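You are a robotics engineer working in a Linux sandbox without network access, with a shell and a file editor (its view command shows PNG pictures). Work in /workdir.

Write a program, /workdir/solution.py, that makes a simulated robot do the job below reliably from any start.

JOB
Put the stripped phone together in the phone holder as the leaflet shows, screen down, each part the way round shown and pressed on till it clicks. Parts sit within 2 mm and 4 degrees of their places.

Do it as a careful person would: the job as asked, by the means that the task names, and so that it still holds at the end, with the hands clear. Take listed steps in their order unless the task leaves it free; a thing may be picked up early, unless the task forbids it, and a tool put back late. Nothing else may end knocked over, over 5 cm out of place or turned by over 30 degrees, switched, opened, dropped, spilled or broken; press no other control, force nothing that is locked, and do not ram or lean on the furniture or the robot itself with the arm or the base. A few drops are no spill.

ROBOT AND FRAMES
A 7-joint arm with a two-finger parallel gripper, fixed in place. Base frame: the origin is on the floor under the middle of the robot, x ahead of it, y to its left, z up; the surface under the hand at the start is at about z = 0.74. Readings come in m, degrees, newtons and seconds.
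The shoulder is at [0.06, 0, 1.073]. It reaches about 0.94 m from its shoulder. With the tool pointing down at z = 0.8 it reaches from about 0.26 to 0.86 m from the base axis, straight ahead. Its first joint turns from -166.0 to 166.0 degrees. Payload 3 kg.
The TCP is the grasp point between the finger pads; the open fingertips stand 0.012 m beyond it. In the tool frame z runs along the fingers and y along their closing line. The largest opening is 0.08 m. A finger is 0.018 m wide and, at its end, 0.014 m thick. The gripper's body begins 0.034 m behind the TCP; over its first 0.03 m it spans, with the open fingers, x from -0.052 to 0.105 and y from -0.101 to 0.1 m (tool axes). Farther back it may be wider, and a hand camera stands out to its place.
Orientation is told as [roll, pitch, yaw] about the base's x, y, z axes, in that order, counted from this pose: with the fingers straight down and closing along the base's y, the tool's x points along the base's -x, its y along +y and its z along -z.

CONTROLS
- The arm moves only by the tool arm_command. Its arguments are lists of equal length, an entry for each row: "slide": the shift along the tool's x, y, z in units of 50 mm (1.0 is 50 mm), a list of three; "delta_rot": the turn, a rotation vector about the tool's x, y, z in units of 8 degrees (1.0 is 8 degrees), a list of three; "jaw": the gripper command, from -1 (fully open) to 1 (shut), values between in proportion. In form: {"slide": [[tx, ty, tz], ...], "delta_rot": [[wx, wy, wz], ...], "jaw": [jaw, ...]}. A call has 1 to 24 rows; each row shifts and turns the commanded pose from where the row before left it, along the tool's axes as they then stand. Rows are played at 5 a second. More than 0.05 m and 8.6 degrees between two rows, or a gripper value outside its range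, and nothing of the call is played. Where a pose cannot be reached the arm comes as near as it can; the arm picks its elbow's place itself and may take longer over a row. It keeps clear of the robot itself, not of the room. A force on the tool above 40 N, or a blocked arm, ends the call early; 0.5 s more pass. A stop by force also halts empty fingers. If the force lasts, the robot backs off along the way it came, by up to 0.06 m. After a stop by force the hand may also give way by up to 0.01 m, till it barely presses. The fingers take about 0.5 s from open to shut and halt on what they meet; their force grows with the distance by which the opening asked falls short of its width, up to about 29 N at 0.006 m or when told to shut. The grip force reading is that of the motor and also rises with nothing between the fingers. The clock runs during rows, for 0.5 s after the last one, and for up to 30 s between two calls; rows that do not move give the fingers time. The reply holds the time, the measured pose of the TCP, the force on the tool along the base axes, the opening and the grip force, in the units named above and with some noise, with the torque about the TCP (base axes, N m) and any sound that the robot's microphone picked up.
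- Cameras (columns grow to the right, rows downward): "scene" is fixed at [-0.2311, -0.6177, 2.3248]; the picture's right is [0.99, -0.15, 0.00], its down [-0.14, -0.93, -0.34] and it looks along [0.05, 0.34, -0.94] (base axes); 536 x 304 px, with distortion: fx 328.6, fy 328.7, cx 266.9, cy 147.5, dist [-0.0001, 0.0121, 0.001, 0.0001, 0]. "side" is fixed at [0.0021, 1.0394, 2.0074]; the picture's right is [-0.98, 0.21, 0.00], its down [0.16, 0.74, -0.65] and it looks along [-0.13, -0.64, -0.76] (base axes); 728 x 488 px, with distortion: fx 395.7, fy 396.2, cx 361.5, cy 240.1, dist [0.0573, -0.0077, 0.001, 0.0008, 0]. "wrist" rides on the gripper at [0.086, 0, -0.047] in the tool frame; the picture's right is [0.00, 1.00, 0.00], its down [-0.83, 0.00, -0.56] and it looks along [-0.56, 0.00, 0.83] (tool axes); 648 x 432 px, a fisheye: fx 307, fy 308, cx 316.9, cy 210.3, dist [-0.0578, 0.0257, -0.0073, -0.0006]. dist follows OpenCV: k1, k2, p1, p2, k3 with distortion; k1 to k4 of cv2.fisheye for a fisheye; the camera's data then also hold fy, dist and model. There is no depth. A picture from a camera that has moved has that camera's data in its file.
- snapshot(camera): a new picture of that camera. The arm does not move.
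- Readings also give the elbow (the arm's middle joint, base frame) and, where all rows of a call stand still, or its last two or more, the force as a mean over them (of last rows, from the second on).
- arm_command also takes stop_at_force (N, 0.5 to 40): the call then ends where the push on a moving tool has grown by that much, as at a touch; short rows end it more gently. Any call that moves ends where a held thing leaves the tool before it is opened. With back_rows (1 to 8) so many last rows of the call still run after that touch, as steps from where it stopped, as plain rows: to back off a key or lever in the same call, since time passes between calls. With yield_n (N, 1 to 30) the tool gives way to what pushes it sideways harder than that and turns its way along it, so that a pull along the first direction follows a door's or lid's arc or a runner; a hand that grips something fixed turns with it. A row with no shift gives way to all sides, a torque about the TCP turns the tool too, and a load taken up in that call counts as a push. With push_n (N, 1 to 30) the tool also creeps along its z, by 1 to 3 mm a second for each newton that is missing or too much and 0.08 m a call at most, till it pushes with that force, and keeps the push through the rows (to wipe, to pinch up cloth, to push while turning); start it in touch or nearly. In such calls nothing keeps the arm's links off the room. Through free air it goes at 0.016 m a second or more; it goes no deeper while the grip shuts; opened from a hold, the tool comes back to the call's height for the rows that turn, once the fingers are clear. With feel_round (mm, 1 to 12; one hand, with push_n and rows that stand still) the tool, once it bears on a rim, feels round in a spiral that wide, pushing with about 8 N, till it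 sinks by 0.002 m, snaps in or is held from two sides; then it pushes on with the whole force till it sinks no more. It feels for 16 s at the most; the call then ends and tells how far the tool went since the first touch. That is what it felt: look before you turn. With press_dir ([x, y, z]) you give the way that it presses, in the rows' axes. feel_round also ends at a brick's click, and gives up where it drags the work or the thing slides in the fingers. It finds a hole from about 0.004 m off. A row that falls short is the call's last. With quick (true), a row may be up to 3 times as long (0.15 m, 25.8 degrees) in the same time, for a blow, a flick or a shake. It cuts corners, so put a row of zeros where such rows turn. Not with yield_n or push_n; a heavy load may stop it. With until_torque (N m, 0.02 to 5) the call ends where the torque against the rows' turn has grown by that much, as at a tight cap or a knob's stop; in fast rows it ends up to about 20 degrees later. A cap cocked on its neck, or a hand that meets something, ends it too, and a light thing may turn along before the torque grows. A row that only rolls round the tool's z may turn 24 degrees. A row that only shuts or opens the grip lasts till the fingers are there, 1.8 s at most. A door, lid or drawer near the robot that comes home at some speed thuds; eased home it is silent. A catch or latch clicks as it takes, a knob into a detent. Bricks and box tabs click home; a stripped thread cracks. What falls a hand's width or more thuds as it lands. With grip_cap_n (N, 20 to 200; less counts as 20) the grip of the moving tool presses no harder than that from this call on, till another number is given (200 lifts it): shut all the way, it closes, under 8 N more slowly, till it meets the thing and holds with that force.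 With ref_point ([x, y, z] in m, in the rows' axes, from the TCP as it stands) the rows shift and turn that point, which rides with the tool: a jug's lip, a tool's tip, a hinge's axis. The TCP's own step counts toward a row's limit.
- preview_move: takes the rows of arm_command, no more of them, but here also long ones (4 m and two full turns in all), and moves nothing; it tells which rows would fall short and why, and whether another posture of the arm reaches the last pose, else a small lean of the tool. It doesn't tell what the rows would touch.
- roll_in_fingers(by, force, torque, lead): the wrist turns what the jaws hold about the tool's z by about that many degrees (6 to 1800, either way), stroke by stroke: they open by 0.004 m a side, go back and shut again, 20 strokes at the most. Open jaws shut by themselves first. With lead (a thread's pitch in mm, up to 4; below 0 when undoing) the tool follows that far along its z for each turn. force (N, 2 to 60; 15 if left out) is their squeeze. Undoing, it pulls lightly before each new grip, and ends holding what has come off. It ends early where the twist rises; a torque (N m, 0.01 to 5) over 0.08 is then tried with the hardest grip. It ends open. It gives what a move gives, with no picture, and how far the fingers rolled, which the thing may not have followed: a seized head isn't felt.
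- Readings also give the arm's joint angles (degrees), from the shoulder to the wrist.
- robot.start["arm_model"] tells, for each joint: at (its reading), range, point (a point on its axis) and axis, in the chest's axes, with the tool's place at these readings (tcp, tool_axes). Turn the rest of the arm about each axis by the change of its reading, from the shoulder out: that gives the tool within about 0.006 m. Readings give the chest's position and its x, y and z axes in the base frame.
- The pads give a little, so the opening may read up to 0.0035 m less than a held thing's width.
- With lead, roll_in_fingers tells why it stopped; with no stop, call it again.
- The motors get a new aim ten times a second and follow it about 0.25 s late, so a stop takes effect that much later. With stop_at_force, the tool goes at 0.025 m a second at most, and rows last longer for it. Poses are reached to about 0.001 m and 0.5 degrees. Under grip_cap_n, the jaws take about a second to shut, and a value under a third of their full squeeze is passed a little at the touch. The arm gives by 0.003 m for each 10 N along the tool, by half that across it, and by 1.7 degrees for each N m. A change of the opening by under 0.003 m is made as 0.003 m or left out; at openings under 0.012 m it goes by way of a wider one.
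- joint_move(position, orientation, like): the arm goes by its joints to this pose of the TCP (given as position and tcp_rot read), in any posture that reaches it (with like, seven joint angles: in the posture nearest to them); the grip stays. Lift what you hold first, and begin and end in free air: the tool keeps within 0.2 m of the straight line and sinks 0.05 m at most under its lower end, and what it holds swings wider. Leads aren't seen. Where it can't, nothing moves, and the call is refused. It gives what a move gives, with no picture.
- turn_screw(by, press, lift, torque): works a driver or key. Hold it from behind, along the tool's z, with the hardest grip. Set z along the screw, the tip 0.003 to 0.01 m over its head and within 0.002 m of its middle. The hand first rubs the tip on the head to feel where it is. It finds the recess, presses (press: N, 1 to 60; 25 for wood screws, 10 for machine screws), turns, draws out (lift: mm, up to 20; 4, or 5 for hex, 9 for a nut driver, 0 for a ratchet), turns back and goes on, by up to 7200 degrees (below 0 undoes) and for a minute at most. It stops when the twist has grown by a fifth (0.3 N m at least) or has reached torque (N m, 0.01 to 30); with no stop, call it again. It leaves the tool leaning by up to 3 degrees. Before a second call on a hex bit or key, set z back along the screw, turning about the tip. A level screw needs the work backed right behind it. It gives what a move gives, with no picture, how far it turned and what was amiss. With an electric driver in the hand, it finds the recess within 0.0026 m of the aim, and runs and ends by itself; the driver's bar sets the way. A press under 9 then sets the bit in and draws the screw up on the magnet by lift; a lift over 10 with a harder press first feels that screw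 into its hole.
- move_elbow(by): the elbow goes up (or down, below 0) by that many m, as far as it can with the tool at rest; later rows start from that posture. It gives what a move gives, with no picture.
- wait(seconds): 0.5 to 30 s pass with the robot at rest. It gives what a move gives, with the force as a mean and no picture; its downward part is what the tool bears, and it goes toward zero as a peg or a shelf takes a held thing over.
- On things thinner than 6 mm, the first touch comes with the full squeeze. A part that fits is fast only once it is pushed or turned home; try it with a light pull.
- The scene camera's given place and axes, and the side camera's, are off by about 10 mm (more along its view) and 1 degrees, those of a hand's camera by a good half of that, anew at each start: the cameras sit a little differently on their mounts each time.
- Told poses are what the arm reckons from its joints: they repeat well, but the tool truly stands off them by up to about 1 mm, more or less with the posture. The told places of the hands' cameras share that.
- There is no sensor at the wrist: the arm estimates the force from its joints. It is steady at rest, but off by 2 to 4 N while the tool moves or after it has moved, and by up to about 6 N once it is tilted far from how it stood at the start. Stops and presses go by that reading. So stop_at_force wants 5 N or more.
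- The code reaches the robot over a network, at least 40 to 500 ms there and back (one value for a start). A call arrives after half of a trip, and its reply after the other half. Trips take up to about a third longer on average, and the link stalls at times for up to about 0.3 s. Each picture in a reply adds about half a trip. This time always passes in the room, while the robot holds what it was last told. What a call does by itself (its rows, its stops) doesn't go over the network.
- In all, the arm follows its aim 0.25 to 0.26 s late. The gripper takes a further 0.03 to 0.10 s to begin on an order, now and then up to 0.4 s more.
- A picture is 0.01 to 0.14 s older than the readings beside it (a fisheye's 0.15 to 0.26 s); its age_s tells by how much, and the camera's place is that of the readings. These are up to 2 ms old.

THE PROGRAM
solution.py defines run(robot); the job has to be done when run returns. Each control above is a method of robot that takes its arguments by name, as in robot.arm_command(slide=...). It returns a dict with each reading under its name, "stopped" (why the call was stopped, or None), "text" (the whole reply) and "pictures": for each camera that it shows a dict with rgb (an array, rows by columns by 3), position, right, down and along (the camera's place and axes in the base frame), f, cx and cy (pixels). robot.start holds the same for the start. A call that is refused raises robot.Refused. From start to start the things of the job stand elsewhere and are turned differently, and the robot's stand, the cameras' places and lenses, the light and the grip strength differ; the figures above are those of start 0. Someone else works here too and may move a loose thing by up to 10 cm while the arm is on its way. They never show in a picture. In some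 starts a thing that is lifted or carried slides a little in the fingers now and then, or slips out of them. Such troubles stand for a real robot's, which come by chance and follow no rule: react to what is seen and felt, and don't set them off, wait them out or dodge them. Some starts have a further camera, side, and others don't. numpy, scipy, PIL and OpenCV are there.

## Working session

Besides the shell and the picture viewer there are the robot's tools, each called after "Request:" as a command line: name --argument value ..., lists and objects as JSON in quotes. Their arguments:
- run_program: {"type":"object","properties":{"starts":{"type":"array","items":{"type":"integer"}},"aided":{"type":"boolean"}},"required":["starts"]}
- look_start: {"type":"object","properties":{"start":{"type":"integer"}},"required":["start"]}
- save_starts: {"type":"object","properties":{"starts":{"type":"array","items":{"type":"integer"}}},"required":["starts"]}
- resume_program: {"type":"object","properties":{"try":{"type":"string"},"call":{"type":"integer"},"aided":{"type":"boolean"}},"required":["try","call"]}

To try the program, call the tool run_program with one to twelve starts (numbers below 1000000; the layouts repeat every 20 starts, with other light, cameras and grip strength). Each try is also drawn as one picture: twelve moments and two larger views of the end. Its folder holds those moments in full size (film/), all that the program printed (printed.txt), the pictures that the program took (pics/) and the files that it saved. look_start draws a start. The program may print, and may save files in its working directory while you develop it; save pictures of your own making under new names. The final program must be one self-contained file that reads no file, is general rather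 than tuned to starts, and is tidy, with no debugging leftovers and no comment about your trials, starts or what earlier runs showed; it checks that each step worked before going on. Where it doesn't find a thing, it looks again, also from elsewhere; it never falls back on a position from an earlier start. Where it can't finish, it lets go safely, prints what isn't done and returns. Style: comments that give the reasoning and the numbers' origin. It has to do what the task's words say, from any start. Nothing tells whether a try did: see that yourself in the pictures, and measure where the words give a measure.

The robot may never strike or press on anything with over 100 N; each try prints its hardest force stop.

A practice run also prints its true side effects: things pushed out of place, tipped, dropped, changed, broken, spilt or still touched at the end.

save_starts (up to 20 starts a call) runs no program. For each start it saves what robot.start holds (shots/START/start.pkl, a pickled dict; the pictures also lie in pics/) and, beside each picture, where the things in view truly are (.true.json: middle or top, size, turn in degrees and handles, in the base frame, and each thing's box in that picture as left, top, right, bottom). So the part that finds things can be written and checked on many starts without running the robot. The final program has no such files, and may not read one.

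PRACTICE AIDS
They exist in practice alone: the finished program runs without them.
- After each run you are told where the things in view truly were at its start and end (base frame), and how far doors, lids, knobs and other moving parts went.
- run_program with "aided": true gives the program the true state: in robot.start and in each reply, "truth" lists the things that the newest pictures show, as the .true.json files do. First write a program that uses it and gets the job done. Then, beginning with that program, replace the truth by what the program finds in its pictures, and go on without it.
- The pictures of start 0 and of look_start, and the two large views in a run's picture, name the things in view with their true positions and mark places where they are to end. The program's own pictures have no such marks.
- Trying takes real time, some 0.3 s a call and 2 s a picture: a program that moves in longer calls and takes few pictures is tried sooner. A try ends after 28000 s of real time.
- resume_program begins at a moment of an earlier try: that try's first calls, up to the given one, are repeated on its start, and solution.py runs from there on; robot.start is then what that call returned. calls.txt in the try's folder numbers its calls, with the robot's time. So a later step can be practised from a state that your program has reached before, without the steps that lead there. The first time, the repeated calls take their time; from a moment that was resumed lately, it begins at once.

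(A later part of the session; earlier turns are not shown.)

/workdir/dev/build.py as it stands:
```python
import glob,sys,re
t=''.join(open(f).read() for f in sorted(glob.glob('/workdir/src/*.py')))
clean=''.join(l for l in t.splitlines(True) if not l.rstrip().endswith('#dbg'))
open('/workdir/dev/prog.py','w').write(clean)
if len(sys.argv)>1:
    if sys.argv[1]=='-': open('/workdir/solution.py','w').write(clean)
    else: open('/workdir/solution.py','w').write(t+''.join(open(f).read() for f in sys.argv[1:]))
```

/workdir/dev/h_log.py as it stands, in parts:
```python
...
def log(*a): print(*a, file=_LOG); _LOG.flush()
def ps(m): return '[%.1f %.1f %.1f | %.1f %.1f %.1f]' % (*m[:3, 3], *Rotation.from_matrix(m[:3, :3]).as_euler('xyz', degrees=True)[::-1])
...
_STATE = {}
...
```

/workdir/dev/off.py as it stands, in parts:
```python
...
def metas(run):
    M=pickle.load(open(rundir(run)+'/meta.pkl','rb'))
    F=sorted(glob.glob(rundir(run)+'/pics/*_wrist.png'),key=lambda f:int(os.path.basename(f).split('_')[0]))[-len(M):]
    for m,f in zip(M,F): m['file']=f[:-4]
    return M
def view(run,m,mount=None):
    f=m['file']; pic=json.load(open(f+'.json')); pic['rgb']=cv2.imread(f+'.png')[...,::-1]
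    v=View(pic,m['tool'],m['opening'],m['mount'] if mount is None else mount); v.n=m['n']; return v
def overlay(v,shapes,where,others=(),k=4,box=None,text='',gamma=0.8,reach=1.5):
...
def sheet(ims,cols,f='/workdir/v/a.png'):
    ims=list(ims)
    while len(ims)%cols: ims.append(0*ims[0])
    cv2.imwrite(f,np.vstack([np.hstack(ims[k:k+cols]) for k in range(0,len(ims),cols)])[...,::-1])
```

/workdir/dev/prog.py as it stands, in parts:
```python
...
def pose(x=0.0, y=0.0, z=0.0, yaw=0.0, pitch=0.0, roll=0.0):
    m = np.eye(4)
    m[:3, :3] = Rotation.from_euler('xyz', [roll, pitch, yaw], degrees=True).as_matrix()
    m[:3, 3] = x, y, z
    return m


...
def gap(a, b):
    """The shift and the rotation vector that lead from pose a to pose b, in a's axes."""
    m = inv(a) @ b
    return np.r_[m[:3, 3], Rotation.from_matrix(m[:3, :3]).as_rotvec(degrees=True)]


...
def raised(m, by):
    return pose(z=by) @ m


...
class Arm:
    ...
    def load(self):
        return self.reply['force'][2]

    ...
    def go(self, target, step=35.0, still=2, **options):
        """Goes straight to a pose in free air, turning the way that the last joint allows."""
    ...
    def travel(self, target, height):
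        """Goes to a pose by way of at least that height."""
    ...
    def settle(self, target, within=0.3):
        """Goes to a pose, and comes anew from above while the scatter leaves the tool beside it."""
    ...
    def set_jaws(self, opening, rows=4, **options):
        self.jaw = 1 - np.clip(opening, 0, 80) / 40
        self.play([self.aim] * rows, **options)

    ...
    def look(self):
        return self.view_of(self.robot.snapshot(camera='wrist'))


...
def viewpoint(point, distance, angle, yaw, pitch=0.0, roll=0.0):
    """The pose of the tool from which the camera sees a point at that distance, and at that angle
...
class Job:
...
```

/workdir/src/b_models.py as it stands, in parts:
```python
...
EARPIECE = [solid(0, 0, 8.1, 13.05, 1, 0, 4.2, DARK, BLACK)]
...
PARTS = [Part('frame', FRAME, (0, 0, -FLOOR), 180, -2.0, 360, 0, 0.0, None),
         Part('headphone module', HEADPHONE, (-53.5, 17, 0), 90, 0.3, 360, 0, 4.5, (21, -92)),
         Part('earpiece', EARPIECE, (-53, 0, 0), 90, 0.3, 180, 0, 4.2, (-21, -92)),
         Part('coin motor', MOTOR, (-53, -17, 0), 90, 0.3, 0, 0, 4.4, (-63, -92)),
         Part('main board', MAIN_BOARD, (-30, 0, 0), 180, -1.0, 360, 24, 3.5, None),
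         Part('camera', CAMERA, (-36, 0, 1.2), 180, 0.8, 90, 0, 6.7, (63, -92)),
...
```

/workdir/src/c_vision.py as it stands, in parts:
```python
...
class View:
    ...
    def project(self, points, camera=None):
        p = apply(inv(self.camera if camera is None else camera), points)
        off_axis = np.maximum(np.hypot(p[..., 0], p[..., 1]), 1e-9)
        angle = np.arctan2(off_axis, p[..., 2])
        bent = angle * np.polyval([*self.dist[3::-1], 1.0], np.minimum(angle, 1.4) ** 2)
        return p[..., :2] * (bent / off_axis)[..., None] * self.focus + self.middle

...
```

View /workdir/runs/019_start7/film.png

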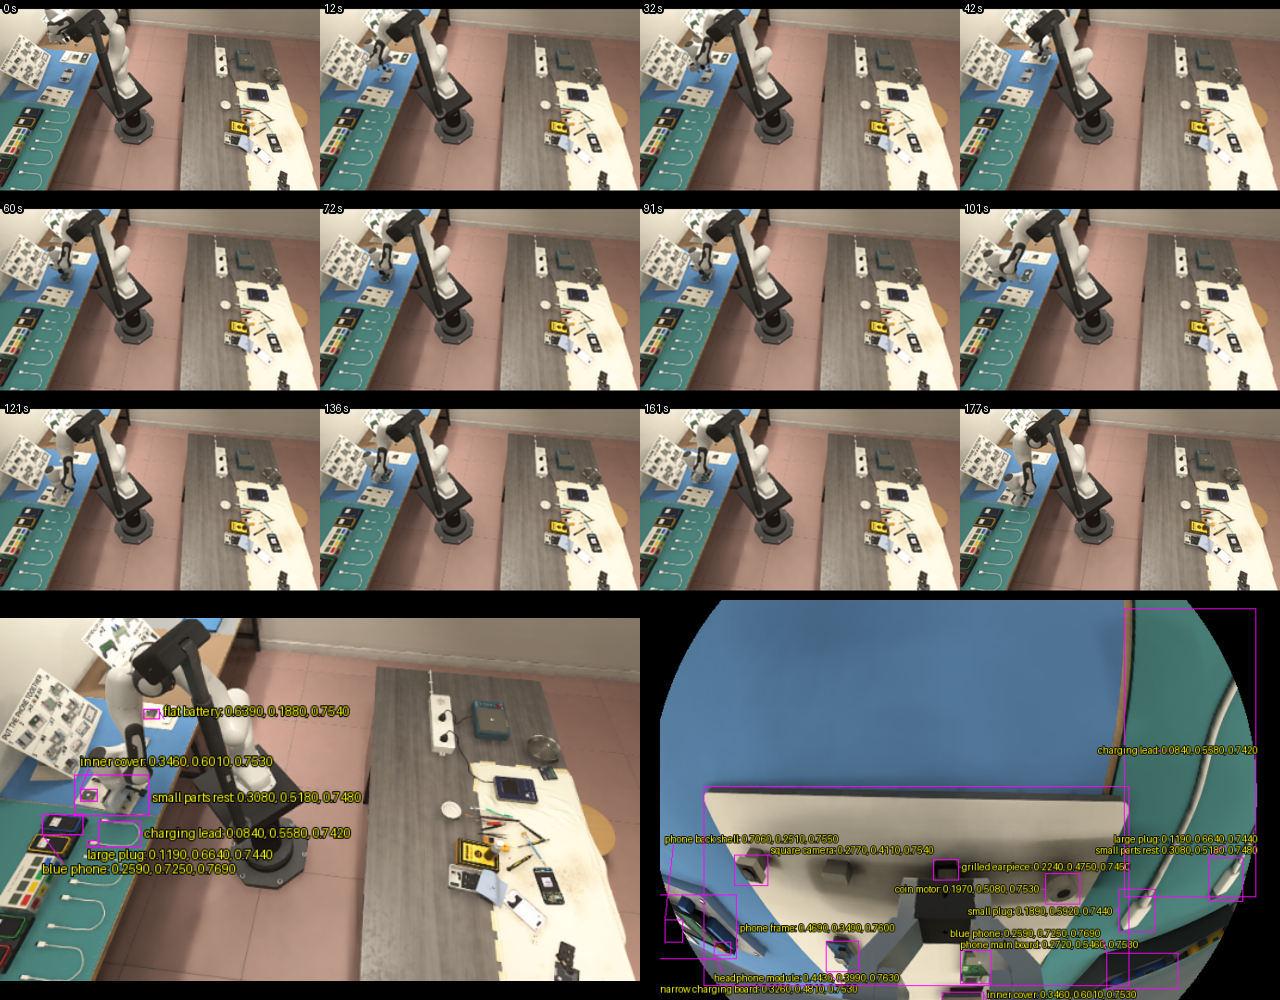

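```bash
cd /workdir; ls runs/019_start7/pics | tail -8; ls runs/019_start7/film; python - <<'E'
import cv2
im=cv2.imread('/workdir/runs/019_start7/film.png'); print(im.shape)
c=im[820:920,860:1040]; cv2.imwrite('/workdir/v/a.png',cv2.resize(c,None,fx=6,fy=6,interpolation=cv2.INTER_CUBIC))
E
```

```text
102_wrist.json
102_wrist.png
135_wrist.json
135_wrist.png
137_wrist.json
137_wrist.png
139_wrist.json
139_wrist.png
00_0s.png
01_12s.png
02_32s.png
03_42s.png
04_60s.png
05_72s.png
06_91s.png
07_101s.png
08_121s.png
09_136s.png
10_161s.png
11_177s.png
(1000, 1280, 3)
```

View /workdir/v/a.png

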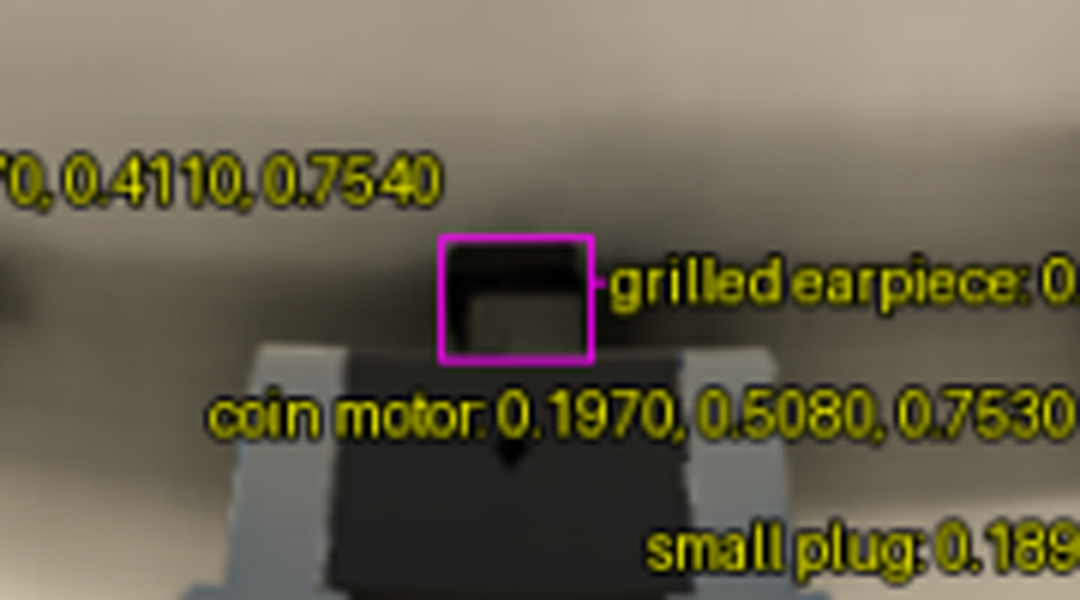

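```bash
cd /workdir; cat dev/mkres.py; cat dev/h_x.py; grep -n "" runs/019_start7/log.txt | tail -30 | head -8; python - <<'E'
import pickle
M=pickle.load(open('/workdir/runs/019_start7/meta.pkl','rb'))
for m in M: print(m['n'],m['label'],m['part'],list(m['extra']))
E
```

```text
# python dev/mkres.py run call  -> dev/h_state.py with the job's state at that call
import sys,pickle,numpy as np
M=pickle.load(open('/workdir/runs/%s/meta.pkl'%sys.argv[1],'rb')); n=int(sys.argv[2])
m=[m for m in M if m['n']<=n and m['extra']][-1]; e=m['extra']
A=lambda a:'np.array(%r)'%(np.asarray(a).tolist(),)
open('/workdir/dev/h_state.py','w').write('''
def restore(robot):
    j = Job(robot); j.holder = %s; j.frame = %s; j.arm.mount = %s
    k = [p.name for p in PARTS].index(%r); j.done = PARTS[:k]
    if robot.start['grip_force'] > 5: j.arm.jaw = 1.0
    return j, PARTS[k], %s
KEY={'frame':'phone frame','headphone module':'headphone','earpiece':'earpiece','coin motor':'coin','main board':'main board','camera':'square camera','charging board':'charging board','inner cover':'inner cover','loudspeaker':'loudspeaker','battery':'battery','back shell':'back shell'}
def truth(j, part, tag=''):
    j.arm.label = tag; j.arm.look(); t = [t for t in j.arm.robot.truth if KEY[part.name] in t['name'] and 'size' in t]
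    return '%%s %%s y%%d t%%d' %% (tag, [round(1e3 * v) for v in t[0]['centre']], t[0]['yaw'], t[0]['tilt']) if t else tag + ' ?'
'''%(A(e['holder']),A(e['frame']),A(m['mount']),e['part'],A(e['held'])))
print(m['n'],m['label'],e['part'])
def _run(robot):
    j, part, held = restore(robot); arm = j.arm
    target = raised(j.seat(part) @ inv(held), 25)
    arm.go(target); rng = np.random.default_rng(0); D = []
    for k in range(120):
        d = np.r_[rng.uniform(-1.5, 1.5, 3), 0, 0, 0]; t = target @ nudge(d)
        mode = k % 3
        if mode == 0: arm.play([raised(t, 6), raised(t, 6), t, t, t])
        if mode == 1: arm.play([raised(t, 4)] + [raised(t, 4 - 0.5 * i) for i in range(9)] + [t, t])
        if mode == 2: arm.play([t @ pose(8, 8, -6), t @ pose(8, 8, -6), t, t, t])
        D.append(np.r_[mode, d[:3], gap(target, arm.here), arm.here[:3, 3], t[:3, 3], arm.reply['joint angles']])
    np.save('D.npy', D)
31:  RESULT headphone module proud -0.2 [0.03 0.15 0.49] 0.79 clicks 1
32:==== earpiece 110
33:  steep ('[223.6 475.3 751.3 | -49.9 0.1 -0.0]', '0.89')
34:  both [223.6 475.2 751.7 | -49.9 0.2 -0.0] 0.79 0.86 [ 0.21  0.   -0.  ]
35:  grip 90 [0. 0.] spare 292
36:      #119 arm_command: stopped in row 2: the held thing left the tool; the commanded pose is now the measured one
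37:Traceback (most recent call last):
38:  File "solution.py", line 926, in run
3 find_holder None []
5 calibrate None []
7 calibrate None []
9 calibrate None []
12 calibrate None []
14 calibrate None []
16 calibrate None []
19 calibrate None []
22 overview frame []
24 inspect frame []
26 inspect frame []
33 gripped frame ['held', 'part', 'frame', 'holder', 'floor']
38 hover frame ['held', 'part', 'frame', 'holder', 'floor']
63 check frame []
66 overview headphone module []
68 inspect headphone module []
70 inspect headphone module []
77 gripped headphone module ['held', 'part', 'frame', 'holder', 'floor']
82 hover headphone module ['held', 'part', 'frame', 'holder', 'floor']
110 check headphone module []
112 inspect earpiece []
114 inspect earpiece []
```

```bash
cd /workdir; cat > dev/mkres.py <<'E'
# python dev/mkres.py run call [part] -> dev/h_state.py with the job's state at that call
import sys,pickle,numpy as np
M=pickle.load(open('/workdir/runs/%s/meta.pkl'%sys.argv[1],'rb')); n=int(sys.argv[2])
last=[m for m in M if m['n']<=n][-1]
m=[m for m in M if m['n']<=n and m['extra']][-1]; e=m['extra']
A=lambda a:'None' if a is None else 'np.array(%r)'%(np.asarray(a).tolist(),)
part=sys.argv[3] if len(sys.argv)>3 else last['part']
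open('/workdir/dev/h_state.py','w').write('''
def restore(robot):
    j = Job(robot); j.holder = %s; j.frame_in_holder = %s; j.arm.mount = %s; j.floor = %r; j.rest = %s
    k = [p.name for p in PARTS].index(%r); j.done = PARTS[:k]; _STATE['part'] = PARTS[k].name
    if robot.start['grip_force'] > 5: j.arm.jaw = 1.0
    return j, PARTS[k], %s
KEY={'frame':'phone frame','headphone module':'headphone','earpiece':'earpiece','coin motor':'coin','main board':'main board','camera':'square camera','charging board':'charging board','inner cover':'inner cover','loudspeaker':'loudspeaker','battery':'battery','back shell':'back shell'}
def truth(j, part, tag=''):
    j.arm.label = tag; j.arm.look(); t = [t for t in j.arm.robot.truth if KEY[part.name] in t['name'] and 'size' in t]
    return '%%s %%s y%%d t%%d' %% (tag, [round(1e3 * v) for v in t[0]['centre']], t[0]['yaw'], t[0]['tilt']) if t else tag + ' ?'
'''%(A(e['holder']),A(e['frame']),A(last['mount']),float(e['floor']),A(e.get('rest')),part,A(e['held'])))
print(m['n'],m['label'],part)
E
python dev/mkres.py 019_start7 119
cat > dev/h_x.py <<'E'
def _run(robot):
    j, part, held = restore(robot); arm = j.arm
    log(robot.start['text'])
    arm.set_jaws(40); arm.go(raised(arm.here, 60))
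    p = np.array([223.6, 475.2, 747.0])
    for yaw, ang, pitch in ((40, 18, 0), (40, 45, 0), (130, 45, 0), (130, 18, 0)):
        arm.travel(viewpoint(p, 125 if ang > 30 else 100, ang, yaw, pitch), 800)
        log(truth(j, part))
E
python dev/build.py dev/h_log.py dev/h_state.py dev/h_x.py
```

```text
82 hover earpiece
```

Request:
resume_program --try "019_start7" --call 119 --aided true

```text
start 7: the program ran to its end; ended at 177 s after 0 calls; force stops 0; side effects: none; picture: runs/020_start7/film.png
truly, at the start (base frame, m): phone frame middle [0.572, 0.125, 0.754], turned -47.0 degrees; coin motor middle [0.197, 0.508, 0.753], turned -51.0 degrees; grilled earpiece middle [0.224, 0.476, 0.753], turned -51.0 degrees; headphone module middle [0.25, 0.443, 0.753], turned -51.0 degrees; phone main board middle [0.272, 0.546, 0.753], turned -51.0 degrees; square camera middle [0.277, 0.411, 0.754], turned -51.0 degrees; narrow charging board middle [0.326, 0.481, 0.753], turned -51.0 degrees; inner cover middle [0.346, 0.601, 0.753], turned -51.0 degrees; long loudspeaker middle [0.397, 0.539, 0.754], turned -51.0 degrees; flat battery middle [0.639, 0.188, 0.754], turned -47.0 degrees; phone back shell middle [0.706, 0.251, 0.755], turned -47.0 degrees; large parts rest middle [0.639, 0.188, 0.749], turned -47.0 degrees
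truly, at the end (base frame, m): phone frame middle [0.469, 0.349, 0.76], turned -45.0 degrees; coin motor middle [0.197, 0.508, 0.753], turned -51.0 degrees; grilled earpiece middle [0.224, 0.475, 0.745], turned -44.0 degrees; headphone module middle [0.443, 0.399, 0.763], turned -44.0 degrees; phone main board middle [0.272, 0.546, 0.753], turned -51.0 degrees; square camera middle [0.277, 0.411, 0.754], turned -51.0 degrees; narrow charging board middle [0.326, 0.481, 0.753], turned -51.0 degrees; inner cover middle [0.346, 0.601, 0.753], turned -51.0 degrees; long loudspeaker middle [0.397, 0.539, 0.754], turned -51.0 degrees; flat battery middle [0.639, 0.188, 0.754], turned -47.0 degrees; phone back shell middle [0.706, 0.251, 0.755], turned -47.0 degrees; small parts rest middle [0.308, 0.518, 0.748], turned -51.0 degrees; small plug middle [0.189, 0.592, 0.744], turned -45.0 degrees; charging lead middle [0.084, 0.558, 0.742]; large plug middle [0.119, 0.664, 0.744], turned -45.0 degrees; blue phone middle [0.259, 0.725, 0.769], turned -45.0 degrees
EXC KeyError: 'wrist'
```

```bash
cd /workdir; python - <<'E'
import re
s=open('dev/mkres.py').read()
s=s.replace("def restore(robot):\n","def restore(robot):\n    if 'wrist' not in robot.start['pictures']: robot.start['pictures'].update(robot.r.snapshot(camera='wrist')['pictures'])\n")
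open('dev/mkres.py','w').write(s)
E
python dev/mkres.py 019_start7 119; python dev/build.py dev/h_log.py dev/h_state.py dev/h_x.py
```

```text
82 hover earpiece
```

Request:
resume_program --try "019_start7" --call 119 --aided true

```text
start 7: the program ran to its end; ended at 194 s after 18 calls; force stops 0; side effects: none; picture: runs/021_start7/film.png
truly, at the start (base frame, m): phone frame middle [0.572, 0.125, 0.754], turned -47.0 degrees; coin motor middle [0.197, 0.508, 0.753], turned -51.0 degrees; grilled earpiece middle [0.224, 0.476, 0.753], turned -51.0 degrees; headphone module middle [0.25, 0.443, 0.753], turned -51.0 degrees; phone main board middle [0.272, 0.546, 0.753], turned -51.0 degrees; square camera middle [0.277, 0.411, 0.754], turned -51.0 degrees; narrow charging board middle [0.326, 0.481, 0.753], turned -51.0 degrees; inner cover middle [0.346, 0.601, 0.753], turned -51.0 degrees; long loudspeaker middle [0.397, 0.539, 0.754], turned -51.0 degrees; flat battery middle [0.639, 0.188, 0.754], turned -47.0 degrees; phone back shell middle [0.706, 0.251, 0.755], turned -47.0 degrees; large parts rest middle [0.639, 0.188, 0.749], turned -47.0 degrees
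truly, at the end (base frame, m): coin motor middle [0.197, 0.508, 0.753], turned -51.0 degrees; grilled earpiece middle [0.223, 0.476, 0.743], turned -36.0 degrees; phone main board middle [0.272, 0.546, 0.753], turned -51.0 degrees; square camera middle [0.277, 0.411, 0.754], turned -51.0 degrees; narrow charging board middle [0.326, 0.481, 0.753], turned -51.0 degrees; inner cover middle [0.346, 0.601, 0.753], turned -51.0 degrees; long loudspeaker middle [0.397, 0.539, 0.754], turned -51.0 degrees; flat battery middle [0.639, 0.188, 0.754], turned -47.0 degrees; phone back shell middle [0.706, 0.251, 0.755], turned -47.0 degrees; small plug middle [0.189, 0.592, 0.744], turned -45.0 degrees; charging lead middle [0.084, 0.558, 0.742]; small parts rest middle [0.308, 0.518, 0.748], turned -51.0 degrees; large plug middle [0.119, 0.664, 0.744], turned -45.0 degrees; blue phone middle [0.259, 0.725, 0.769], turned -45.0 degrees; small plug middle [0.076, 0.706, 0.744], turned -45.0 degrees; charging lead middle [-0.029, 0.671, 0.742]
```

```bash
cd /workdir; cat runs/021_start7/log.txt | cut -c1-200; cd dev; python - <<'E'
from off import *
M=metas('021_start7'); ims=[]
for m in M:
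    v=view('021_start7',m); c=v.project(np.array([223.6,475.2,747.0]))
    ims.append(overlay(v,EARPIECE,pose(0,0,0),k=320,box=(*c,40)))
sheet(ims,4)
E
```

```text
t: 177.2
position: [0.224, 0.4751, 0.7638]
tcp_rot: [-0.2, -0.3, 40.4]
force: [-0.8, -0.2, 0.2]
mean force: [-0.84, 0.1, 0.3]
moment: [0.07, -0.03, 0.1]
grip_width: 0.0
grip_force: 0.1
joint angles: [54.3, 29.2, 13.5, 133.9, -21.9, 18.7, 46.5]
elbow: [0.175, 0.1931, 1.31]
joints allow a turn about the tool's z of: [130.0, -280.0]
chest position: [-0.0002, -0.0, 1.0731]
chest axes: [[1.0, 0.0, 0.0], [0.0, 1.0, 0.0], [0.0, 0.0, 1.0]]
stopped in row 2: the held thing left the tool; the commanded pose is now the measured one
      truth grilled earpiece [223, 476, 743] (-36.0, 3)
 [223, 476, 743] y-36 t3
 [223, 476, 743] y-36 t3
 [223, 476, 743] y-36 t3
 [223, 476, 743] y-36 t3
calls 17 time 13
```

View /workdir/v/a.png

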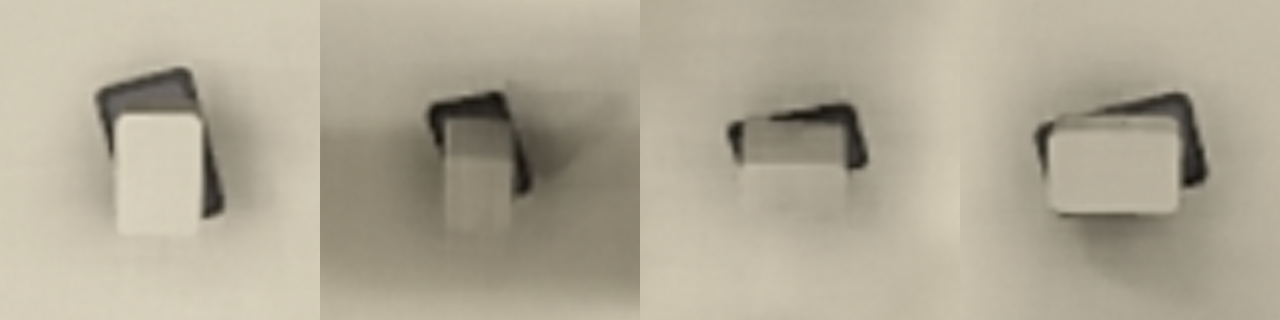

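```bash
cd /workdir; cat > dev/h_x.py <<'E'
def _run(robot):
    j, part, held = restore(robot); arm = j.arm
    base = arm.here; log('base', ps(base)); arm.jaw = 1 - 16.1 / 40
    try:
        for dz in (-1.6, -1.2, -0.8, -0.4, 0, 0.3, 0.6):
            for dy in (0, 0.6, -0.6):
                t = raised(base, dz) @ pose(0, dy)
                arm.settle(raised(t, 0), 0.4)
                b = gap(base, arm.here)[:3]
                arm.set_jaws(0, rows=6, grip_cap_n=20)
                log(dz, dy, b, 'open %.1f %.0f N' % (arm.opening, arm.reply['grip_force']), np.array(arm.reply['force']), truth(j, part))
                arm.set_jaws(16.1)
    except Trouble as e:
        log(dz, dy, b, e, truth(j, part))
E
python dev/build.py dev/h_log.py dev/h_state.py dev/h_x.py
```

```text
(no output)
```

Request:
resume_program --try "019_start7" --call 118 --aided true

```text
start 7: the program ran to its end; ended at 256 s after 64 calls; force stops 1, the hardest at 54 N; side effects: ph ear is still touched; picture: runs/022_start7/film.png
truly, at the start (base frame, m): phone frame middle [0.572, 0.125, 0.754], turned -47.0 degrees; coin motor middle [0.197, 0.508, 0.753], turned -51.0 degrees; grilled earpiece middle [0.224, 0.476, 0.753], turned -51.0 degrees; headphone module middle [0.25, 0.443, 0.753], turned -51.0 degrees; phone main board middle [0.272, 0.546, 0.753], turned -51.0 degrees; square camera middle [0.277, 0.411, 0.754], turned -51.0 degrees; narrow charging board middle [0.326, 0.481, 0.753], turned -51.0 degrees; inner cover middle [0.346, 0.601, 0.753], turned -51.0 degrees; long loudspeaker middle [0.397, 0.539, 0.754], turned -51.0 degrees; flat battery middle [0.639, 0.188, 0.754], turned -47.0 degrees; phone back shell middle [0.706,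 0.251, 0.755], turned -47.0 degrees; large parts rest middle [0.639, 0.188, 0.749], turned -47.0 degrees
truly, at the end (base frame, m): phone frame middle [0.469, 0.349, 0.76], turned -45.0 degrees; coin motor middle [0.197, 0.508, 0.753], turned -50.0 degrees; grilled earpiece middle [0.224, 0.476, 0.753], turned -50.0 degrees; headphone module middle [0.443, 0.399, 0.763], turned -44.0 degrees; phone main board middle [0.272, 0.546, 0.753], turned -50.0 degrees; square camera middle [0.277, 0.411, 0.754], turned -50.0 degrees; narrow charging board middle [0.326, 0.481, 0.753], turned -51.0 degrees; inner cover middle [0.346, 0.601, 0.753], turned -50.0 degrees; long loudspeaker middle [0.397, 0.539, 0.754], turned -50.0 degrees; flat battery middle [0.639, 0.188, 0.754], turned -47.0 degrees; phone back shell middle [0.706, 0.251, 0.755], turned -47.0 degrees; small parts rest middle [0.308, 0.518, 0.748], turned -50.0 degrees; small plug middle [0.189, 0.592, 0.744], turned -45.0 degrees; charging lead middle [0.084, 0.558, 0.742]; large plug middle [0.119, 0.664, 0.744], turned -45.0 degrees; blue phone middle [0.259, 0.725, 0.769], turned -45.0 degrees
```

```bash
cd /workdir; cat runs/022_start7/log.txt | grep -v "  truth" | cut -c1-200
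```

```text
base [223.9 475.2 763.8 | -139.6 0.3 -179.8]
-1.6 0 [-0.16 -0.27  1.5 ] open 7.0 33 N [-1.3  1.2  0.5]  [224, 476, 754] y-49 t11
-1.6 0.6 [0.07 0.85 1.2 ] open 7.0 32 N [ 0.1 -0.7  0.3]  [224, 476, 755] y-50 t4
-1.6 -0.6 [-0.32 -0.53  2.1 ] open 7.3 21 N [-0.4  0.8  0.3]  [225, 476, 755] y-49 t1
-1.2 0 [0.03 0.29 1.2 ] open 6.7 28 N [ 0.7 -0.5  0.1]  [224, 476, 753] y-49 t0
-1.2 0.6 [-0.18  0.37  1.4 ] open 6.7 36 N [ 0.6  0.2 -0.2]  [224, 476, 754] y-49 t2
-1.2 -0.6 [-0.03 -0.42  1.1 ] open 7.0 31 N [-1.3  0.7 -0.7]  [224, 476, 754] y-49 t6
-0.8 0 [-0.08 -0.2   1.7 ] open 6.7 37 N [-0.8  0.1 -0.7]  [225, 476, 754] y-49 t1
-0.8 0.6 [-0.07  0.86  0.6 ] open 6.7 36 N [-0.6  0.  -0.8]  [224, 477, 755] y-49 t0
-0.8 -0.6 [ 0.32 -0.52  0.7 ] open 6.7 34 N [ 0.1  0.1 -1. ]  [225, 476, 755] y-49 t1
-0.4 0 [0.1  0.35 0.1 ] open 6.7 36 N [ 0.4  0.5 -0.3]  [224, 476, 755] y-50 t0
-0.4 0.6 [ 0.1   0.35 -0.  ] open 6.7 33 N [ 0.5  0.5 -0.1]  [224, 476, 753] y-49 t0
-0.4 -0.6 [-0.1  -0.35  0.3 ] open 6.7 36 N [ 1.5  0.8 -0.7]  [225, 476, 755] y-49 t1
      #62 arm_command: stopped in row 1: the force on the tool passed its limit at 54 N (the readings are from after the stop); the commanded pose is now the measured one
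0 0 [-0.12  0.29 -0.2 ] the arm stopped: stopped in row 1: the force on the tool passed its limit at 54 N (the readings are from after the stop); the commanded pose is now the measured one  [224, 476,
calls 63 time 131
```

```bash
cd /workdir; cat > dev/h_x.py <<'E'
def _run(robot):
    j, part, held = restore(robot); arm = j.arm
    base = arm.here; log('base', ps(base)); arm.jaw = 1 - 16.1 / 40
    try:
        for dz, ask in [(-1, a) for a in (7.5, 7.0, 6.5, 6.0, 5.0, 4.0)] + [(d, a) for d in (-0.4, 0.2, 0.8, 1.4, 2.0) for a in (7.0, 6.5, 6.0)]:
            for dy in (0.5, -0.5):
                t = raised(base, dz) @ pose(0, dy)
                arm.settle(raised(t, 0), 0.4)
                b = gap(base, arm.here)[:3]
                arm.set_jaws(ask, rows=6, grip_cap_n=20)
                log(dz, ask, b, 'open %.1f %.0f N' % (arm.opening, arm.reply['grip_force']), np.array(arm.reply['force']), truth(j, part))
                arm.set_jaws(16.1)
    except Trouble as e:
        log(dz, ask, b, e, truth(j, part))
E
python dev/build.py dev/h_log.py dev/h_state.py dev/h_x.py
```

```text
(no output)
```

Request:
resume_program --try "019_start7" --call 118 --aided true

```text
start 7: the program ran to its end; ended at 190 s after 12 calls; force stops 0; side effects: ph ear is still touched; picture: runs/023_start7/film.png
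truly, at the start (base frame, m): phone frame middle [0.572, 0.125, 0.754], turned -47.0 degrees; coin motor middle [0.197, 0.508, 0.753], turned -51.0 degrees; grilled earpiece middle [0.224, 0.476, 0.753], turned -51.0 degrees; headphone module middle [0.25, 0.443, 0.753], turned -51.0 degrees; phone main board middle [0.272, 0.546, 0.753], turned -51.0 degrees; square camera middle [0.277, 0.411, 0.754], turned -51.0 degrees; narrow charging board middle [0.326, 0.481, 0.753], turned -51.0 degrees; inner cover middle [0.346, 0.601, 0.753], turned -51.0 degrees; long loudspeaker middle [0.397, 0.539, 0.754], turned -51.0 degrees; flat battery middle [0.639, 0.188, 0.754], turned -47.0 degrees; phone back shell middle [0.706, 0.251, 0.755], turned -47.0 degrees; large parts rest middle [0.639, 0.188, 0.749], turned -47.0 degrees
truly, at the end (base frame, m): phone frame middle [0.469, 0.349, 0.76], turned -45.0 degrees; coin motor middle [0.197, 0.508, 0.753], turned -50.0 degrees; grilled earpiece middle [0.224, 0.476, 0.753], turned -49.0 degrees; headphone module middle [0.443, 0.399, 0.763], turned -44.0 degrees; phone main board middle [0.272, 0.546, 0.753], turned -50.0 degrees; square camera middle [0.277, 0.411, 0.754], turned -50.0 degrees; narrow charging board middle [0.326, 0.481, 0.753], turned -50.0 degrees; inner cover middle [0.346, 0.601, 0.753], turned -50.0 degrees; long loudspeaker middle [0.397, 0.539, 0.754], turned -51.0 degrees; flat battery middle [0.639, 0.188, 0.754], turned -47.0 degrees; phone back shell middle [0.706, 0.251, 0.755], turned -47.0 degrees; small parts rest middle [0.308, 0.518, 0.748], turned -50.0 degrees; small plug middle [0.189, 0.592, 0.744], turned -45.0 degrees; charging lead middle [0.084, 0.558, 0.742]; large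 plug middle [0.119, 0.664, 0.744], turned -45.0 degrees; blue phone middle [0.259, 0.725, 0.769], turned -45.0 degrees
```

```bash
cd /workdir; cat runs/023_start7/log.txt | grep -v "  truth" | cut -c1-200
```

```text
base [223.9 475.2 763.8 | -139.6 0.3 -179.8]
-1 7.5 [0.14 0.77 1.  ] open 7.8 1 N [-0.7  0.9 -0.3]  [223, 476, 754] y-49 t2
-1 7.5 [-0.13 -0.77  1.  ] open 7.8 2 N [-0.7  1.  -0.4]  [224, 475, 754] y-49 t1
      #10 arm_command: stopped in row 6: the held thing left the tool; the commanded pose is now the measured one
-1 7.0 [0.26 0.48 1.1 ] the arm stopped: stopped in row 6: the held thing left the tool; the commanded pose is now the measured one  [224, 476, 753] y-49 t0
calls 11 time 9
```

```bash
cd /workdir; cat > dev/h_x.py <<'E'
def _run(robot):
    j, part, held = restore(robot); arm = j.arm
    base = arm.here; log('base', ps(base)); arm.jaw = 1 - 16.1 / 40
    for dz, ask in [(-1, a) for a in (7.0, 6.5, 6.0, 5.0, 4.0)] + [(d, a) for d in (-0.4, 0.2, 0.8, 1.4, 2.0) for a in (7.0, 6.5, 6.0)]:
        for dy in (0.4, -0.4):
            t = raised(base, dz) @ pose(0, dy)
            arm.settle(raised(t, 0), 0.4)
            b = gap(base, arm.here)[:3]; e = ''
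            try: arm.set_jaws(ask, rows=6, grip_cap_n=20)
            except Trouble as x: e = str(x)[30:70]
            log(dz, ask, b, 'open %.1f %.0f N' % (arm.opening, arm.reply['grip_force']), np.array(arm.reply['force']), truth(j, part), e)
            try: arm.set_jaws(16.1)
            except Trouble as x: log('on opening', x)
E
python dev/build.py dev/h_log.py dev/h_state.py dev/h_x.py
```

```text
(no output)
```

Request:
resume_program --try "019_start7" --call 118 --aided true

```text
start 7: the program ran to its end; ended at 424 s after 192 calls; force stops 0; side effects: none; picture: runs/024_start7/film.png
truly, at the start (base frame, m): phone frame middle [0.572, 0.125, 0.754], turned -47.0 degrees; coin motor middle [0.197, 0.508, 0.753], turned -51.0 degrees; grilled earpiece middle [0.224, 0.476, 0.753], turned -51.0 degrees; headphone module middle [0.25, 0.443, 0.753], turned -51.0 degrees; phone main board middle [0.272, 0.546, 0.753], turned -51.0 degrees; square camera middle [0.277, 0.411, 0.754], turned -51.0 degrees; narrow charging board middle [0.326, 0.481, 0.753], turned -51.0 degrees; inner cover middle [0.346, 0.601, 0.753], turned -51.0 degrees; long loudspeaker middle [0.397, 0.539, 0.754], turned -51.0 degrees; flat battery middle [0.639, 0.188, 0.754], turned -47.0 degrees; phone back shell middle [0.706, 0.251, 0.755], turned -47.0 degrees; large parts rest middle [0.639, 0.188, 0.749], turned -47.0 degrees
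truly, at the end (base frame, m): phone frame middle [0.469, 0.349, 0.76], turned -45.0 degrees; coin motor middle [0.197, 0.508, 0.753], turned -50.0 degrees; grilled earpiece middle [0.223, 0.474, 0.753], turned -49.0 degrees; headphone module middle [0.443, 0.399, 0.763], turned -44.0 degrees; phone main board middle [0.272, 0.546, 0.753], turned -50.0 degrees; square camera middle [0.277, 0.411, 0.754], turned -51.0 degrees; narrow charging board middle [0.326, 0.481, 0.753], turned -51.0 degrees; inner cover middle [0.346, 0.601, 0.753], turned -50.0 degrees; long loudspeaker middle [0.397, 0.539, 0.754], turned -51.0 degrees; flat battery middle [0.639, 0.188, 0.754], turned -47.0 degrees; phone back shell middle [0.706, 0.251, 0.755], turned -47.0 degrees; small parts rest middle [0.308, 0.518, 0.748], turned -50.0 degrees; small plug middle [0.189, 0.592, 0.744], turned -45.0 degrees; charging lead middle [0.084, 0.558, 0.742]; large plug middle [0.119, 0.664, 0.744], turned -45.0 degrees; blue phone middle [0.259, 0.725, 0.769], turned -45.0 degrees
```

```bash
cd /workdir; cat runs/024_start7/log.txt | grep -v "  truth" | grep -v "#" | cut -c1-160
```

```text
base [223.9 475.2 763.8 | -139.6 0.3 -179.8]
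-1 7.0 [0.27 0.62 1.  ] open 7.3 30 N [-0.6 -0.4 -0.1]  [224, 476, 755] y-48 t16 
-1 7.0 [ 0.03 -0.5   0.8 ] open 11.9 0 N [-1.2  0.2 -0.3]  [224, 475, 753] y-48 t0 w 2: the held thing left the tool; the c
-1 6.5 [0.06 0.71 0.8 ] open 6.7 32 N [-0.2 -0.9 -0.3]  [223, 476, 754] y-49 t1 
-1 6.5 [ 0.02 -0.64  0.7 ] open 8.6 0 N [-0.5  0.1  0. ]  [224, 475, 753] y-49 t0 
-1 6.0 [0.34 0.55 1.6 ] open 7.0 33 N [-0.3 -0.4  0. ]  [223, 476, 754] y-49 t3 
-1 6.0 [-0.1  -0.48  1.3 ] open 7.0 35 N [-0.2 -0.2  0.2]  [224, 475, 755] y-49 t4 
-1 5.0 [0.01 0.   1.  ] open 6.7 37 N [-0.2 -0.4 -0.1]  [224, 475, 754] y-49 t0 
-1 5.0 [-0.01 -0.14  0.9 ] open 6.7 34 N [-0.4 -0.1  0.1]  [224, 475, 753] y-49 t0 
-1 4.0 [-0.3   0.66  0.5 ] open 6.7 34 N [0.1 0.3 2.2]  [223, 476, 754] y-49 t0 
-1 4.0 [-0.26 -0.61  0.8 ] open 7.0 35 N [0.2 0.3 0.4]  [224, 475, 754] y-49 t2 
-0.4 7.0 [-0.08  0.72  0.7 ] open 8.1 0 N [-0.3 -0.7  0.1]  [223, 476, 753] y-49 t0 
-0.4 7.0 [-0.25 -0.48  0.1 ] open 6.7 29 N [ 0.1 -0.4 -0.7]  [224, 475, 753] y-49 t0 
-0.4 6.5 [-0.17  0.51  0.3 ] open 10.3 0 N [ 0.5 -0.5 -0.9]  [224, 476, 753] y-49 t0 
-0.4 6.5 [-0.24 -0.34  0.1 ] open 6.7 34 N [ 0.6 -0.2 -1.2]  [224, 475, 754] y-49 t0 
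-0.4 6.0 [0.05 0.57 1.3 ] open 6.7 31 N [ 0.8  0.4 -0.3]  [224, 476, 755] y-49 t1 
-0.4 6.0 [-0.25 -0.48 -0.1 ] open 7.0 21 N [ 0.3  0.3 -0.4]  [224, 475, 755] y-49 t1 
0.2 7.0 [-0.04  0.36 -0.1 ] open 6.7 30 N [ 0.6  0.3 -0.1]  [223, 476, 753] y-49 t0 
0.2 7.0 [-0.33 -0.54 -0.4 ] open 9.2 0 N [ 1.   0.2 -0.4]  [224, 476, 753] y-49 t0 
0.2 6.5 [ 0.2   0.69 -0.  ] open 6.7 35 N [ 1.2  0.7 -0.4]  [223, 476, 754] y-49 t0 
0.2 6.5 [ 0.11 -0.44 -0.3 ] open 6.7 35 N [ 0.7  0.6 -0.8]  [224, 475, 754] y-49 t0 
0.2 6.0 [ 0.16  0.27 -0.3 ] open 6.7 35 N [ 0.5 -0.2  0.6]  [224, 476, 755] y-50 t6 
0.2 6.0 [-0.26 -0.62  0.  ] open 6.7 36 N [0.6 0.  1.1]  [224, 475, 755] y-49 t0 
0.8 7.0 [ 0.11  0.49 -0.4 ] open 8.9 0 N [0.8 0.7 0.2]  [224, 476, 753] y-51 t0 
0.8 7.0 [ 0.18 -0.37 -1.4 ] open 9.2 0 N [ 1.4  0.2 -0.2]  [224, 475, 753] y-49 t0 
0.8 6.5 [ 0.12  0.63 -0.4 ] open 6.7 34 N [ 0.8  0.7 -0.2]  [224, 476, 755] y-49 t1 
0.8 6.5 [ 0.24 -0.45 -1.  ] open 6.7 33 N [ 0.1 -0.2  0.3]  [224, 475, 754] y-49 t1 
0.8 6.0 [ 0.39  0.46 -0.9 ] open 7.0 22 N [ 0.2 -0.7  0. ]  [224, 476, 755] y-49 t0 
0.8 6.0 [ 0.22 -0.73 -0.5 ] open 6.7 31 N [ 0.1  0.5 -0.1]  [224, 475, 755] y-49 t1 
1.4 7.0 [-0.28  0.16 -1.6 ] open 7.6 4 N [ 0.3  0.6 -0.4]  [223, 475, 754] y-50 t1 
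1.4 7.0 [ 0.38 -0.46 -1.8 ] open 9.5 0 N [1.1 0.3 0.4]  [223, 475, 753] y-49 t0 
1.4 6.5 [-0.2   0.23 -0.8 ] open 6.7 33 N [ 0.4  0.5 -0.3]  [223, 475, 755] y-49 t1 
1.4 6.5 [ 0.01 -0.65 -1.8 ] open 7.0 29 N [ 0.6 -0.1  1.3]  [223, 475, 753] y-49 t1 
1.4 6.0 [ 0.22  0.19 -1.3 ] open 6.7 33 N [ 1.1 -0.4 -0.5]  [223, 475, 754] y-50 t5 
1.4 6.0 [-0.05 -0.57 -1.6 ] open 6.7 37 N [ 1.6  0.  -0.5]  [224, 475, 755] y-49 t1 
2.0 7.0 [-0.14  0.15 -2.  ] open 11.9 0 N [ 1.4 -1.2 -0.3]  [222, 475, 753] y-48 t0 w 4: the held thing left the tool; the c
2.0 7.0 [-0.11 -0.35 -2.  ] open 8.9 0 N [ 0.6 -1.  -0.5]  [223, 474, 753] y-49 t0 
2.0 6.5 [-0.04  0.49 -1.9 ] open 6.7 33 N [ 1.5 -0.7 -0.3]  [222, 475, 755] y-49 t1 
2.0 6.5 [-0.13 -0.64 -2.1 ] open 6.7 34 N [ 1.5 -1.1 -0.6]  [223, 474, 754] y-49 t0 
2.0 6.0 [ 0.    0.14 -1.7 ] open 7.0 22 N [ 1.6 -1.4 -0.5]  [222, 475, 755] y-49 t0 
2.0 6.0 [ 0.26 -0.17 -2.6 ] open 6.7 36 N [ 0.1  0.5 -0.5]  [223, 474, 754] y-49 t0 
calls 191 time 161
```

```bash
cd /workdir; cat > dev/h_x.py <<'E'
def _run(robot):
    j, part, held = restore(robot); arm = j.arm
    base = arm.here; log('base', ps(base)); arm.jaw = 1 - 16.1 / 40
    for dz, ask in [(-1, a) for a in (7.5, 7.0, 6.5, 6.0, 5.0, 4.0)] + [(d, a) for d in (-0.4, 0.6, 1.6) for a in (7.0, 6.5, 6.0, 5.0)]:
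        for dy in (0.4, -0.4):
            t = raised(base, dz) @ pose(0, dy)
            arm.settle(raised(t, 0), 0.4)
            b = gap(base, arm.here)[:3]; e = ''
            try: arm.set_jaws(ask, rows=6, grip_cap_n=200)
            except Trouble as x: e = str(x)[30:70]
            log(dz, ask, b, 'open %.1f %.0f N' % (arm.opening, arm.reply['grip_force']), np.array(arm.reply['force']), truth(j, part), e)
            try: arm.set_jaws(16.1)
            except Trouble as x: log('on opening', x)
E
python dev/build.py dev/h_log.py dev/h_state.py dev/h_x.py
```

```text
(no output)
```

Request:
resume_program --try "019_start7" --call 118 --aided true

```text
start 7: the program ran to its end; ended at 418 s after 185 calls; force stops 0; side effects: none; picture: runs/025_start7/film.png
truly, at the start (base frame, m): phone frame middle [0.572, 0.125, 0.754], turned -47.0 degrees; coin motor middle [0.197, 0.508, 0.753], turned -51.0 degrees; grilled earpiece middle [0.224, 0.476, 0.753], turned -51.0 degrees; headphone module middle [0.25, 0.443, 0.753], turned -51.0 degrees; phone main board middle [0.272, 0.546, 0.753], turned -51.0 degrees; square camera middle [0.277, 0.411, 0.754], turned -51.0 degrees; narrow charging board middle [0.326, 0.481, 0.753], turned -51.0 degrees; inner cover middle [0.346, 0.601, 0.753], turned -51.0 degrees; long loudspeaker middle [0.397, 0.539, 0.754], turned -51.0 degrees; flat battery middle [0.639, 0.188, 0.754], turned -47.0 degrees; phone back shell middle [0.706, 0.251, 0.755], turned -47.0 degrees; large parts rest middle [0.639, 0.188, 0.749], turned -47.0 degrees
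truly, at the end (base frame, m): phone frame middle [0.469, 0.349, 0.76], turned -45.0 degrees; coin motor middle [0.198, 0.507, 0.753], turned -50.0 degrees; grilled earpiece middle [0.225, 0.476, 0.753], turned -49.0 degrees; headphone module middle [0.443, 0.399, 0.763], turned -44.0 degrees; phone main board middle [0.272, 0.546, 0.753], turned -50.0 degrees; square camera middle [0.278, 0.41, 0.754], turned -50.0 degrees; narrow charging board middle [0.326, 0.48, 0.753], turned -50.0 degrees; inner cover middle [0.346, 0.601, 0.753], turned -50.0 degrees; long loudspeaker middle [0.397, 0.539, 0.754], turned -50.0 degrees; flat battery middle [0.639, 0.188, 0.754], turned -47.0 degrees; phone back shell middle [0.706, 0.251, 0.755], turned -47.0 degrees; small parts rest middle [0.308, 0.518, 0.748], turned -50.0 degrees; small plug middle [0.189, 0.592, 0.744], turned -45.0 degrees; charging lead middle [0.084, 0.558, 0.742]; large plug middle [0.119, 0.664, 0.744], turned -45.0 degrees; blue phone middle [0.259, 0.725, 0.769], turned -45.0 degrees
```

```bash
cd /workdir; cat runs/025_start7/log.txt | grep -v "  truth" | grep -v "#" | cut -c1-160
```

```text
base [223.9 475.2 763.8 | -139.6 0.3 -179.8]
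-1 7.5 [0.17 0.27 0.6 ] open 7.8 1 N [-0.8 -0.1 -0.1]  [224, 476, 753] y-49 t0 
-1 7.5 [-0.31 -0.4   1.3 ] open 7.8 1 N [ 0.2 -0.1  1.3]  [224, 475, 753] y-49 t0 
-1 7.0 [0.23 0.2  1.1 ] open 7.0 30 N [-0.1  0.   0.6]  [224, 476, 753] y-49 t0 
-1 7.0 [ 0.06 -0.22  0.6 ] open 6.7 30 N [ 0.7  0.2 -1. ]  [224, 476, 753] y-49 t0 
-1 6.5 [0.15 0.13 0.5 ] open 6.7 34 N [ 1.8 -0.2  0.5]  [224, 476, 753] y-49 t0 
-1 6.5 [-0.24 -0.33  0.6 ] open 6.7 31 N [0.  0.9 0.1]  [224, 475, 754] y-49 t0 
-1 6.0 [0.06 0.71 1.3 ] open 6.7 35 N [0.9 1.6 1.9]  [224, 476, 755] y-49 t2 
-1 6.0 [-0.24 -0.47  1.6 ] open 7.6 32 N [1.1 0.1 0. ]  [224, 476, 755] y-49 t27 
-1 5.0 [-0.    0.78  0.6 ] open 7.0 32 N [1.8 0.2 0. ]  [224, 477, 757] y-49 t9 
-1 5.0 [-0.37 -0.32  1.5 ] open 7.3 21 N [ 2.1  0.  -0.1]  [223, 475, 755] y-49 t13 
-1 4.0 [-0.22  0.73  0.9 ] open 7.0 33 N [ 2.2 -0.8 -0.4]  [222, 475, 754] y-49 t10 
-1 4.0 [ 0.32 -0.52  1.  ] open 7.8 19 N [ 0.8 -0.3 -0.9]  [223, 474, 754] y-49 t22 
-0.4 7.0 [0.25 0.48 0.2 ] open 6.7 32 N [ 0.6  0.1 -0.7]  [223, 476, 753] y-49 t0 w 6: the held thing left the tool; the c
-0.4 7.0 [ 0.02 -0.64  0.1 ] open 8.4 5 N [ 0.7  0.2 -0.4]  [224, 475, 753] y-49 t0 
-0.4 6.5 [0.33 0.54 0.2 ] open 6.7 34 N [ 0.4  0.1 -0.2]  [223, 475, 755] y-49 t0 
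-0.4 6.5 [ 0.01 -0.78  1.3 ] open 6.7 32 N [-0.3  0.4 -0.3]  [224, 475, 753] y-49 t0 
-0.4 6.0 [-0.22  0.73  0.3 ] open 7.3 35 N [-0.1 -0.7 -0.7]  [223, 476, 756] y-49 t17 
-0.4 6.0 [ 0.18 -0.51  0.7 ] open 6.7 33 N [ 0.5  0.1 -0.5]  [224, 475, 754] y-49 t0 
-0.4 5.0 [0.09 0.21 0.2 ] open 7.3 21 N [ 0.4  0.1 -0.7]  [224, 476, 755] y-51 t16 
-0.4 5.0 [-0.17 -0.41  0.3 ] open 6.7 32 N [ 0.8  0.3 -0.7]  [224, 475, 754] y-49 t3 
0.6 7.0 [ 0.18  0.55 -1.4 ] open 7.8 0 N [-0.3  0.8 -0.1]  [223, 476, 753] y-49 t0 
0.6 7.0 [-0.18 -0.42 -1.  ] open 6.7 30 N [-0.2  0.3  0.1]  [224, 476, 753] y-49 t0 
0.6 6.5 [ 0.03  0.42 -0.9 ] open 6.7 36 N [ 0.2  0.1 -0.1]  [224, 476, 755] y-50 t0 
0.6 6.5 [-0.38 -0.33 -0.5 ] open 6.7 31 N [0.8 0.5 0.4]  [224, 475, 755] y-49 t0 
0.6 6.0 [ 0.12  0.63 -0.3 ] open 6.7 35 N [ 1.2  0.4 -0.2]  [224, 476, 755] y-49 t0 
0.6 6.0 [-0.25 -0.48 -0.5 ] open 6.7 37 N [ 0.9  0.5 -0.1]  [224, 476, 755] y-49 t0 
0.6 5.0 [ 0.38  0.32 -0.6 ] open 7.0 22 N [1.3 0.7 0. ]  [224, 476, 755] y-49 t0 
0.6 5.0 [-0.33 -0.54 -0.7 ] open 6.7 37 N [1.  0.1 0.2]  [225, 475, 755] y-49 t0 
1.6 7.0 [ 0.23  0.33 -1.6 ] open 10.8 4 N [0.7 0.3 0.3]  [224, 477, 753] y-50 t0 
1.6 7.0 [ 0.02 -0.5  -1.6 ] open 6.7 30 N [ 0.4  0.6 -0.2]  [224, 476, 753] y-50 t0 
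1.6 6.5 [-0.26  0.44 -1.8 ] open 6.7 35 N [ 1.2 -0.4 -0.1]  [224, 476, 755] y-49 t0 
1.6 6.5 [-0.27 -0.62 -1.7 ] open 6.7 31 N [ 1.4  0.  -0.1]  [225, 476, 753] y-49 t1 
1.6 6.0 [-0.19  0.36 -1.9 ] open 6.7 37 N [1.4 0.  0. ]  [224, 476, 755] y-49 t0 
1.6 6.0 [ 0.2  -0.09 -1.  ] open 7.0 22 N [0.1 0.  0.6]  [224, 476, 754] y-49 t1 
1.6 5.0 [ 0.03  0.42 -1.1 ] open 7.0 21 N [ 1.9 -0.6  0.4]  [224, 476, 755] y-50 t2 
1.6 5.0 [-0.26 -0.48 -1.5 ] open 6.7 35 N [ 1.9 -0.1  0.6]  [225, 476, 755] y-49 t0 
calls 184 time 195
```

```bash
cd /workdir; cat > dev/h_x.py <<'E'
def _run(robot):
    j, part, held = restore(robot); arm = j.arm
    base = arm.here; log('base', ps(base)); arm.jaw = 1 - 16.1 / 40
    for dz, a1, ask in [(d, a1, a) for d in (-1, 0.2, 1.2) for a1 in (8.4, 7.6) for a in (4.0, )] + [(d, a1, 0) for d in (-1, 0.2) for a1 in (8.4, 7.6)]:
        for dy in (0.4, -0.4, 0.8, -0.8):
            t = raised(base, dz) @ pose(0, dy)
            arm.settle(raised(t, 0), 0.4)
            b = gap(base, arm.here)[:3]; e = ''
            try:
                arm.set_jaws(a1, rows=2, grip_cap_n=20); o1 = arm.opening
                arm.set_jaws(ask, rows=6)
            except Trouble as x: e = str(x)[30:70]
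            log(dz, a1, ask, b, 'open %.1f %.1f %.0f N' % (o1, arm.opening, arm.reply['grip_force']), '%.0f' % arm.load, truth(j, part), e)
            try: arm.set_jaws(16.1)
            except Trouble as x: log('on opening', x)
E
python dev/build.py dev/h_log.py dev/h_state.py dev/h_x.py
```

```text
(no output)
```

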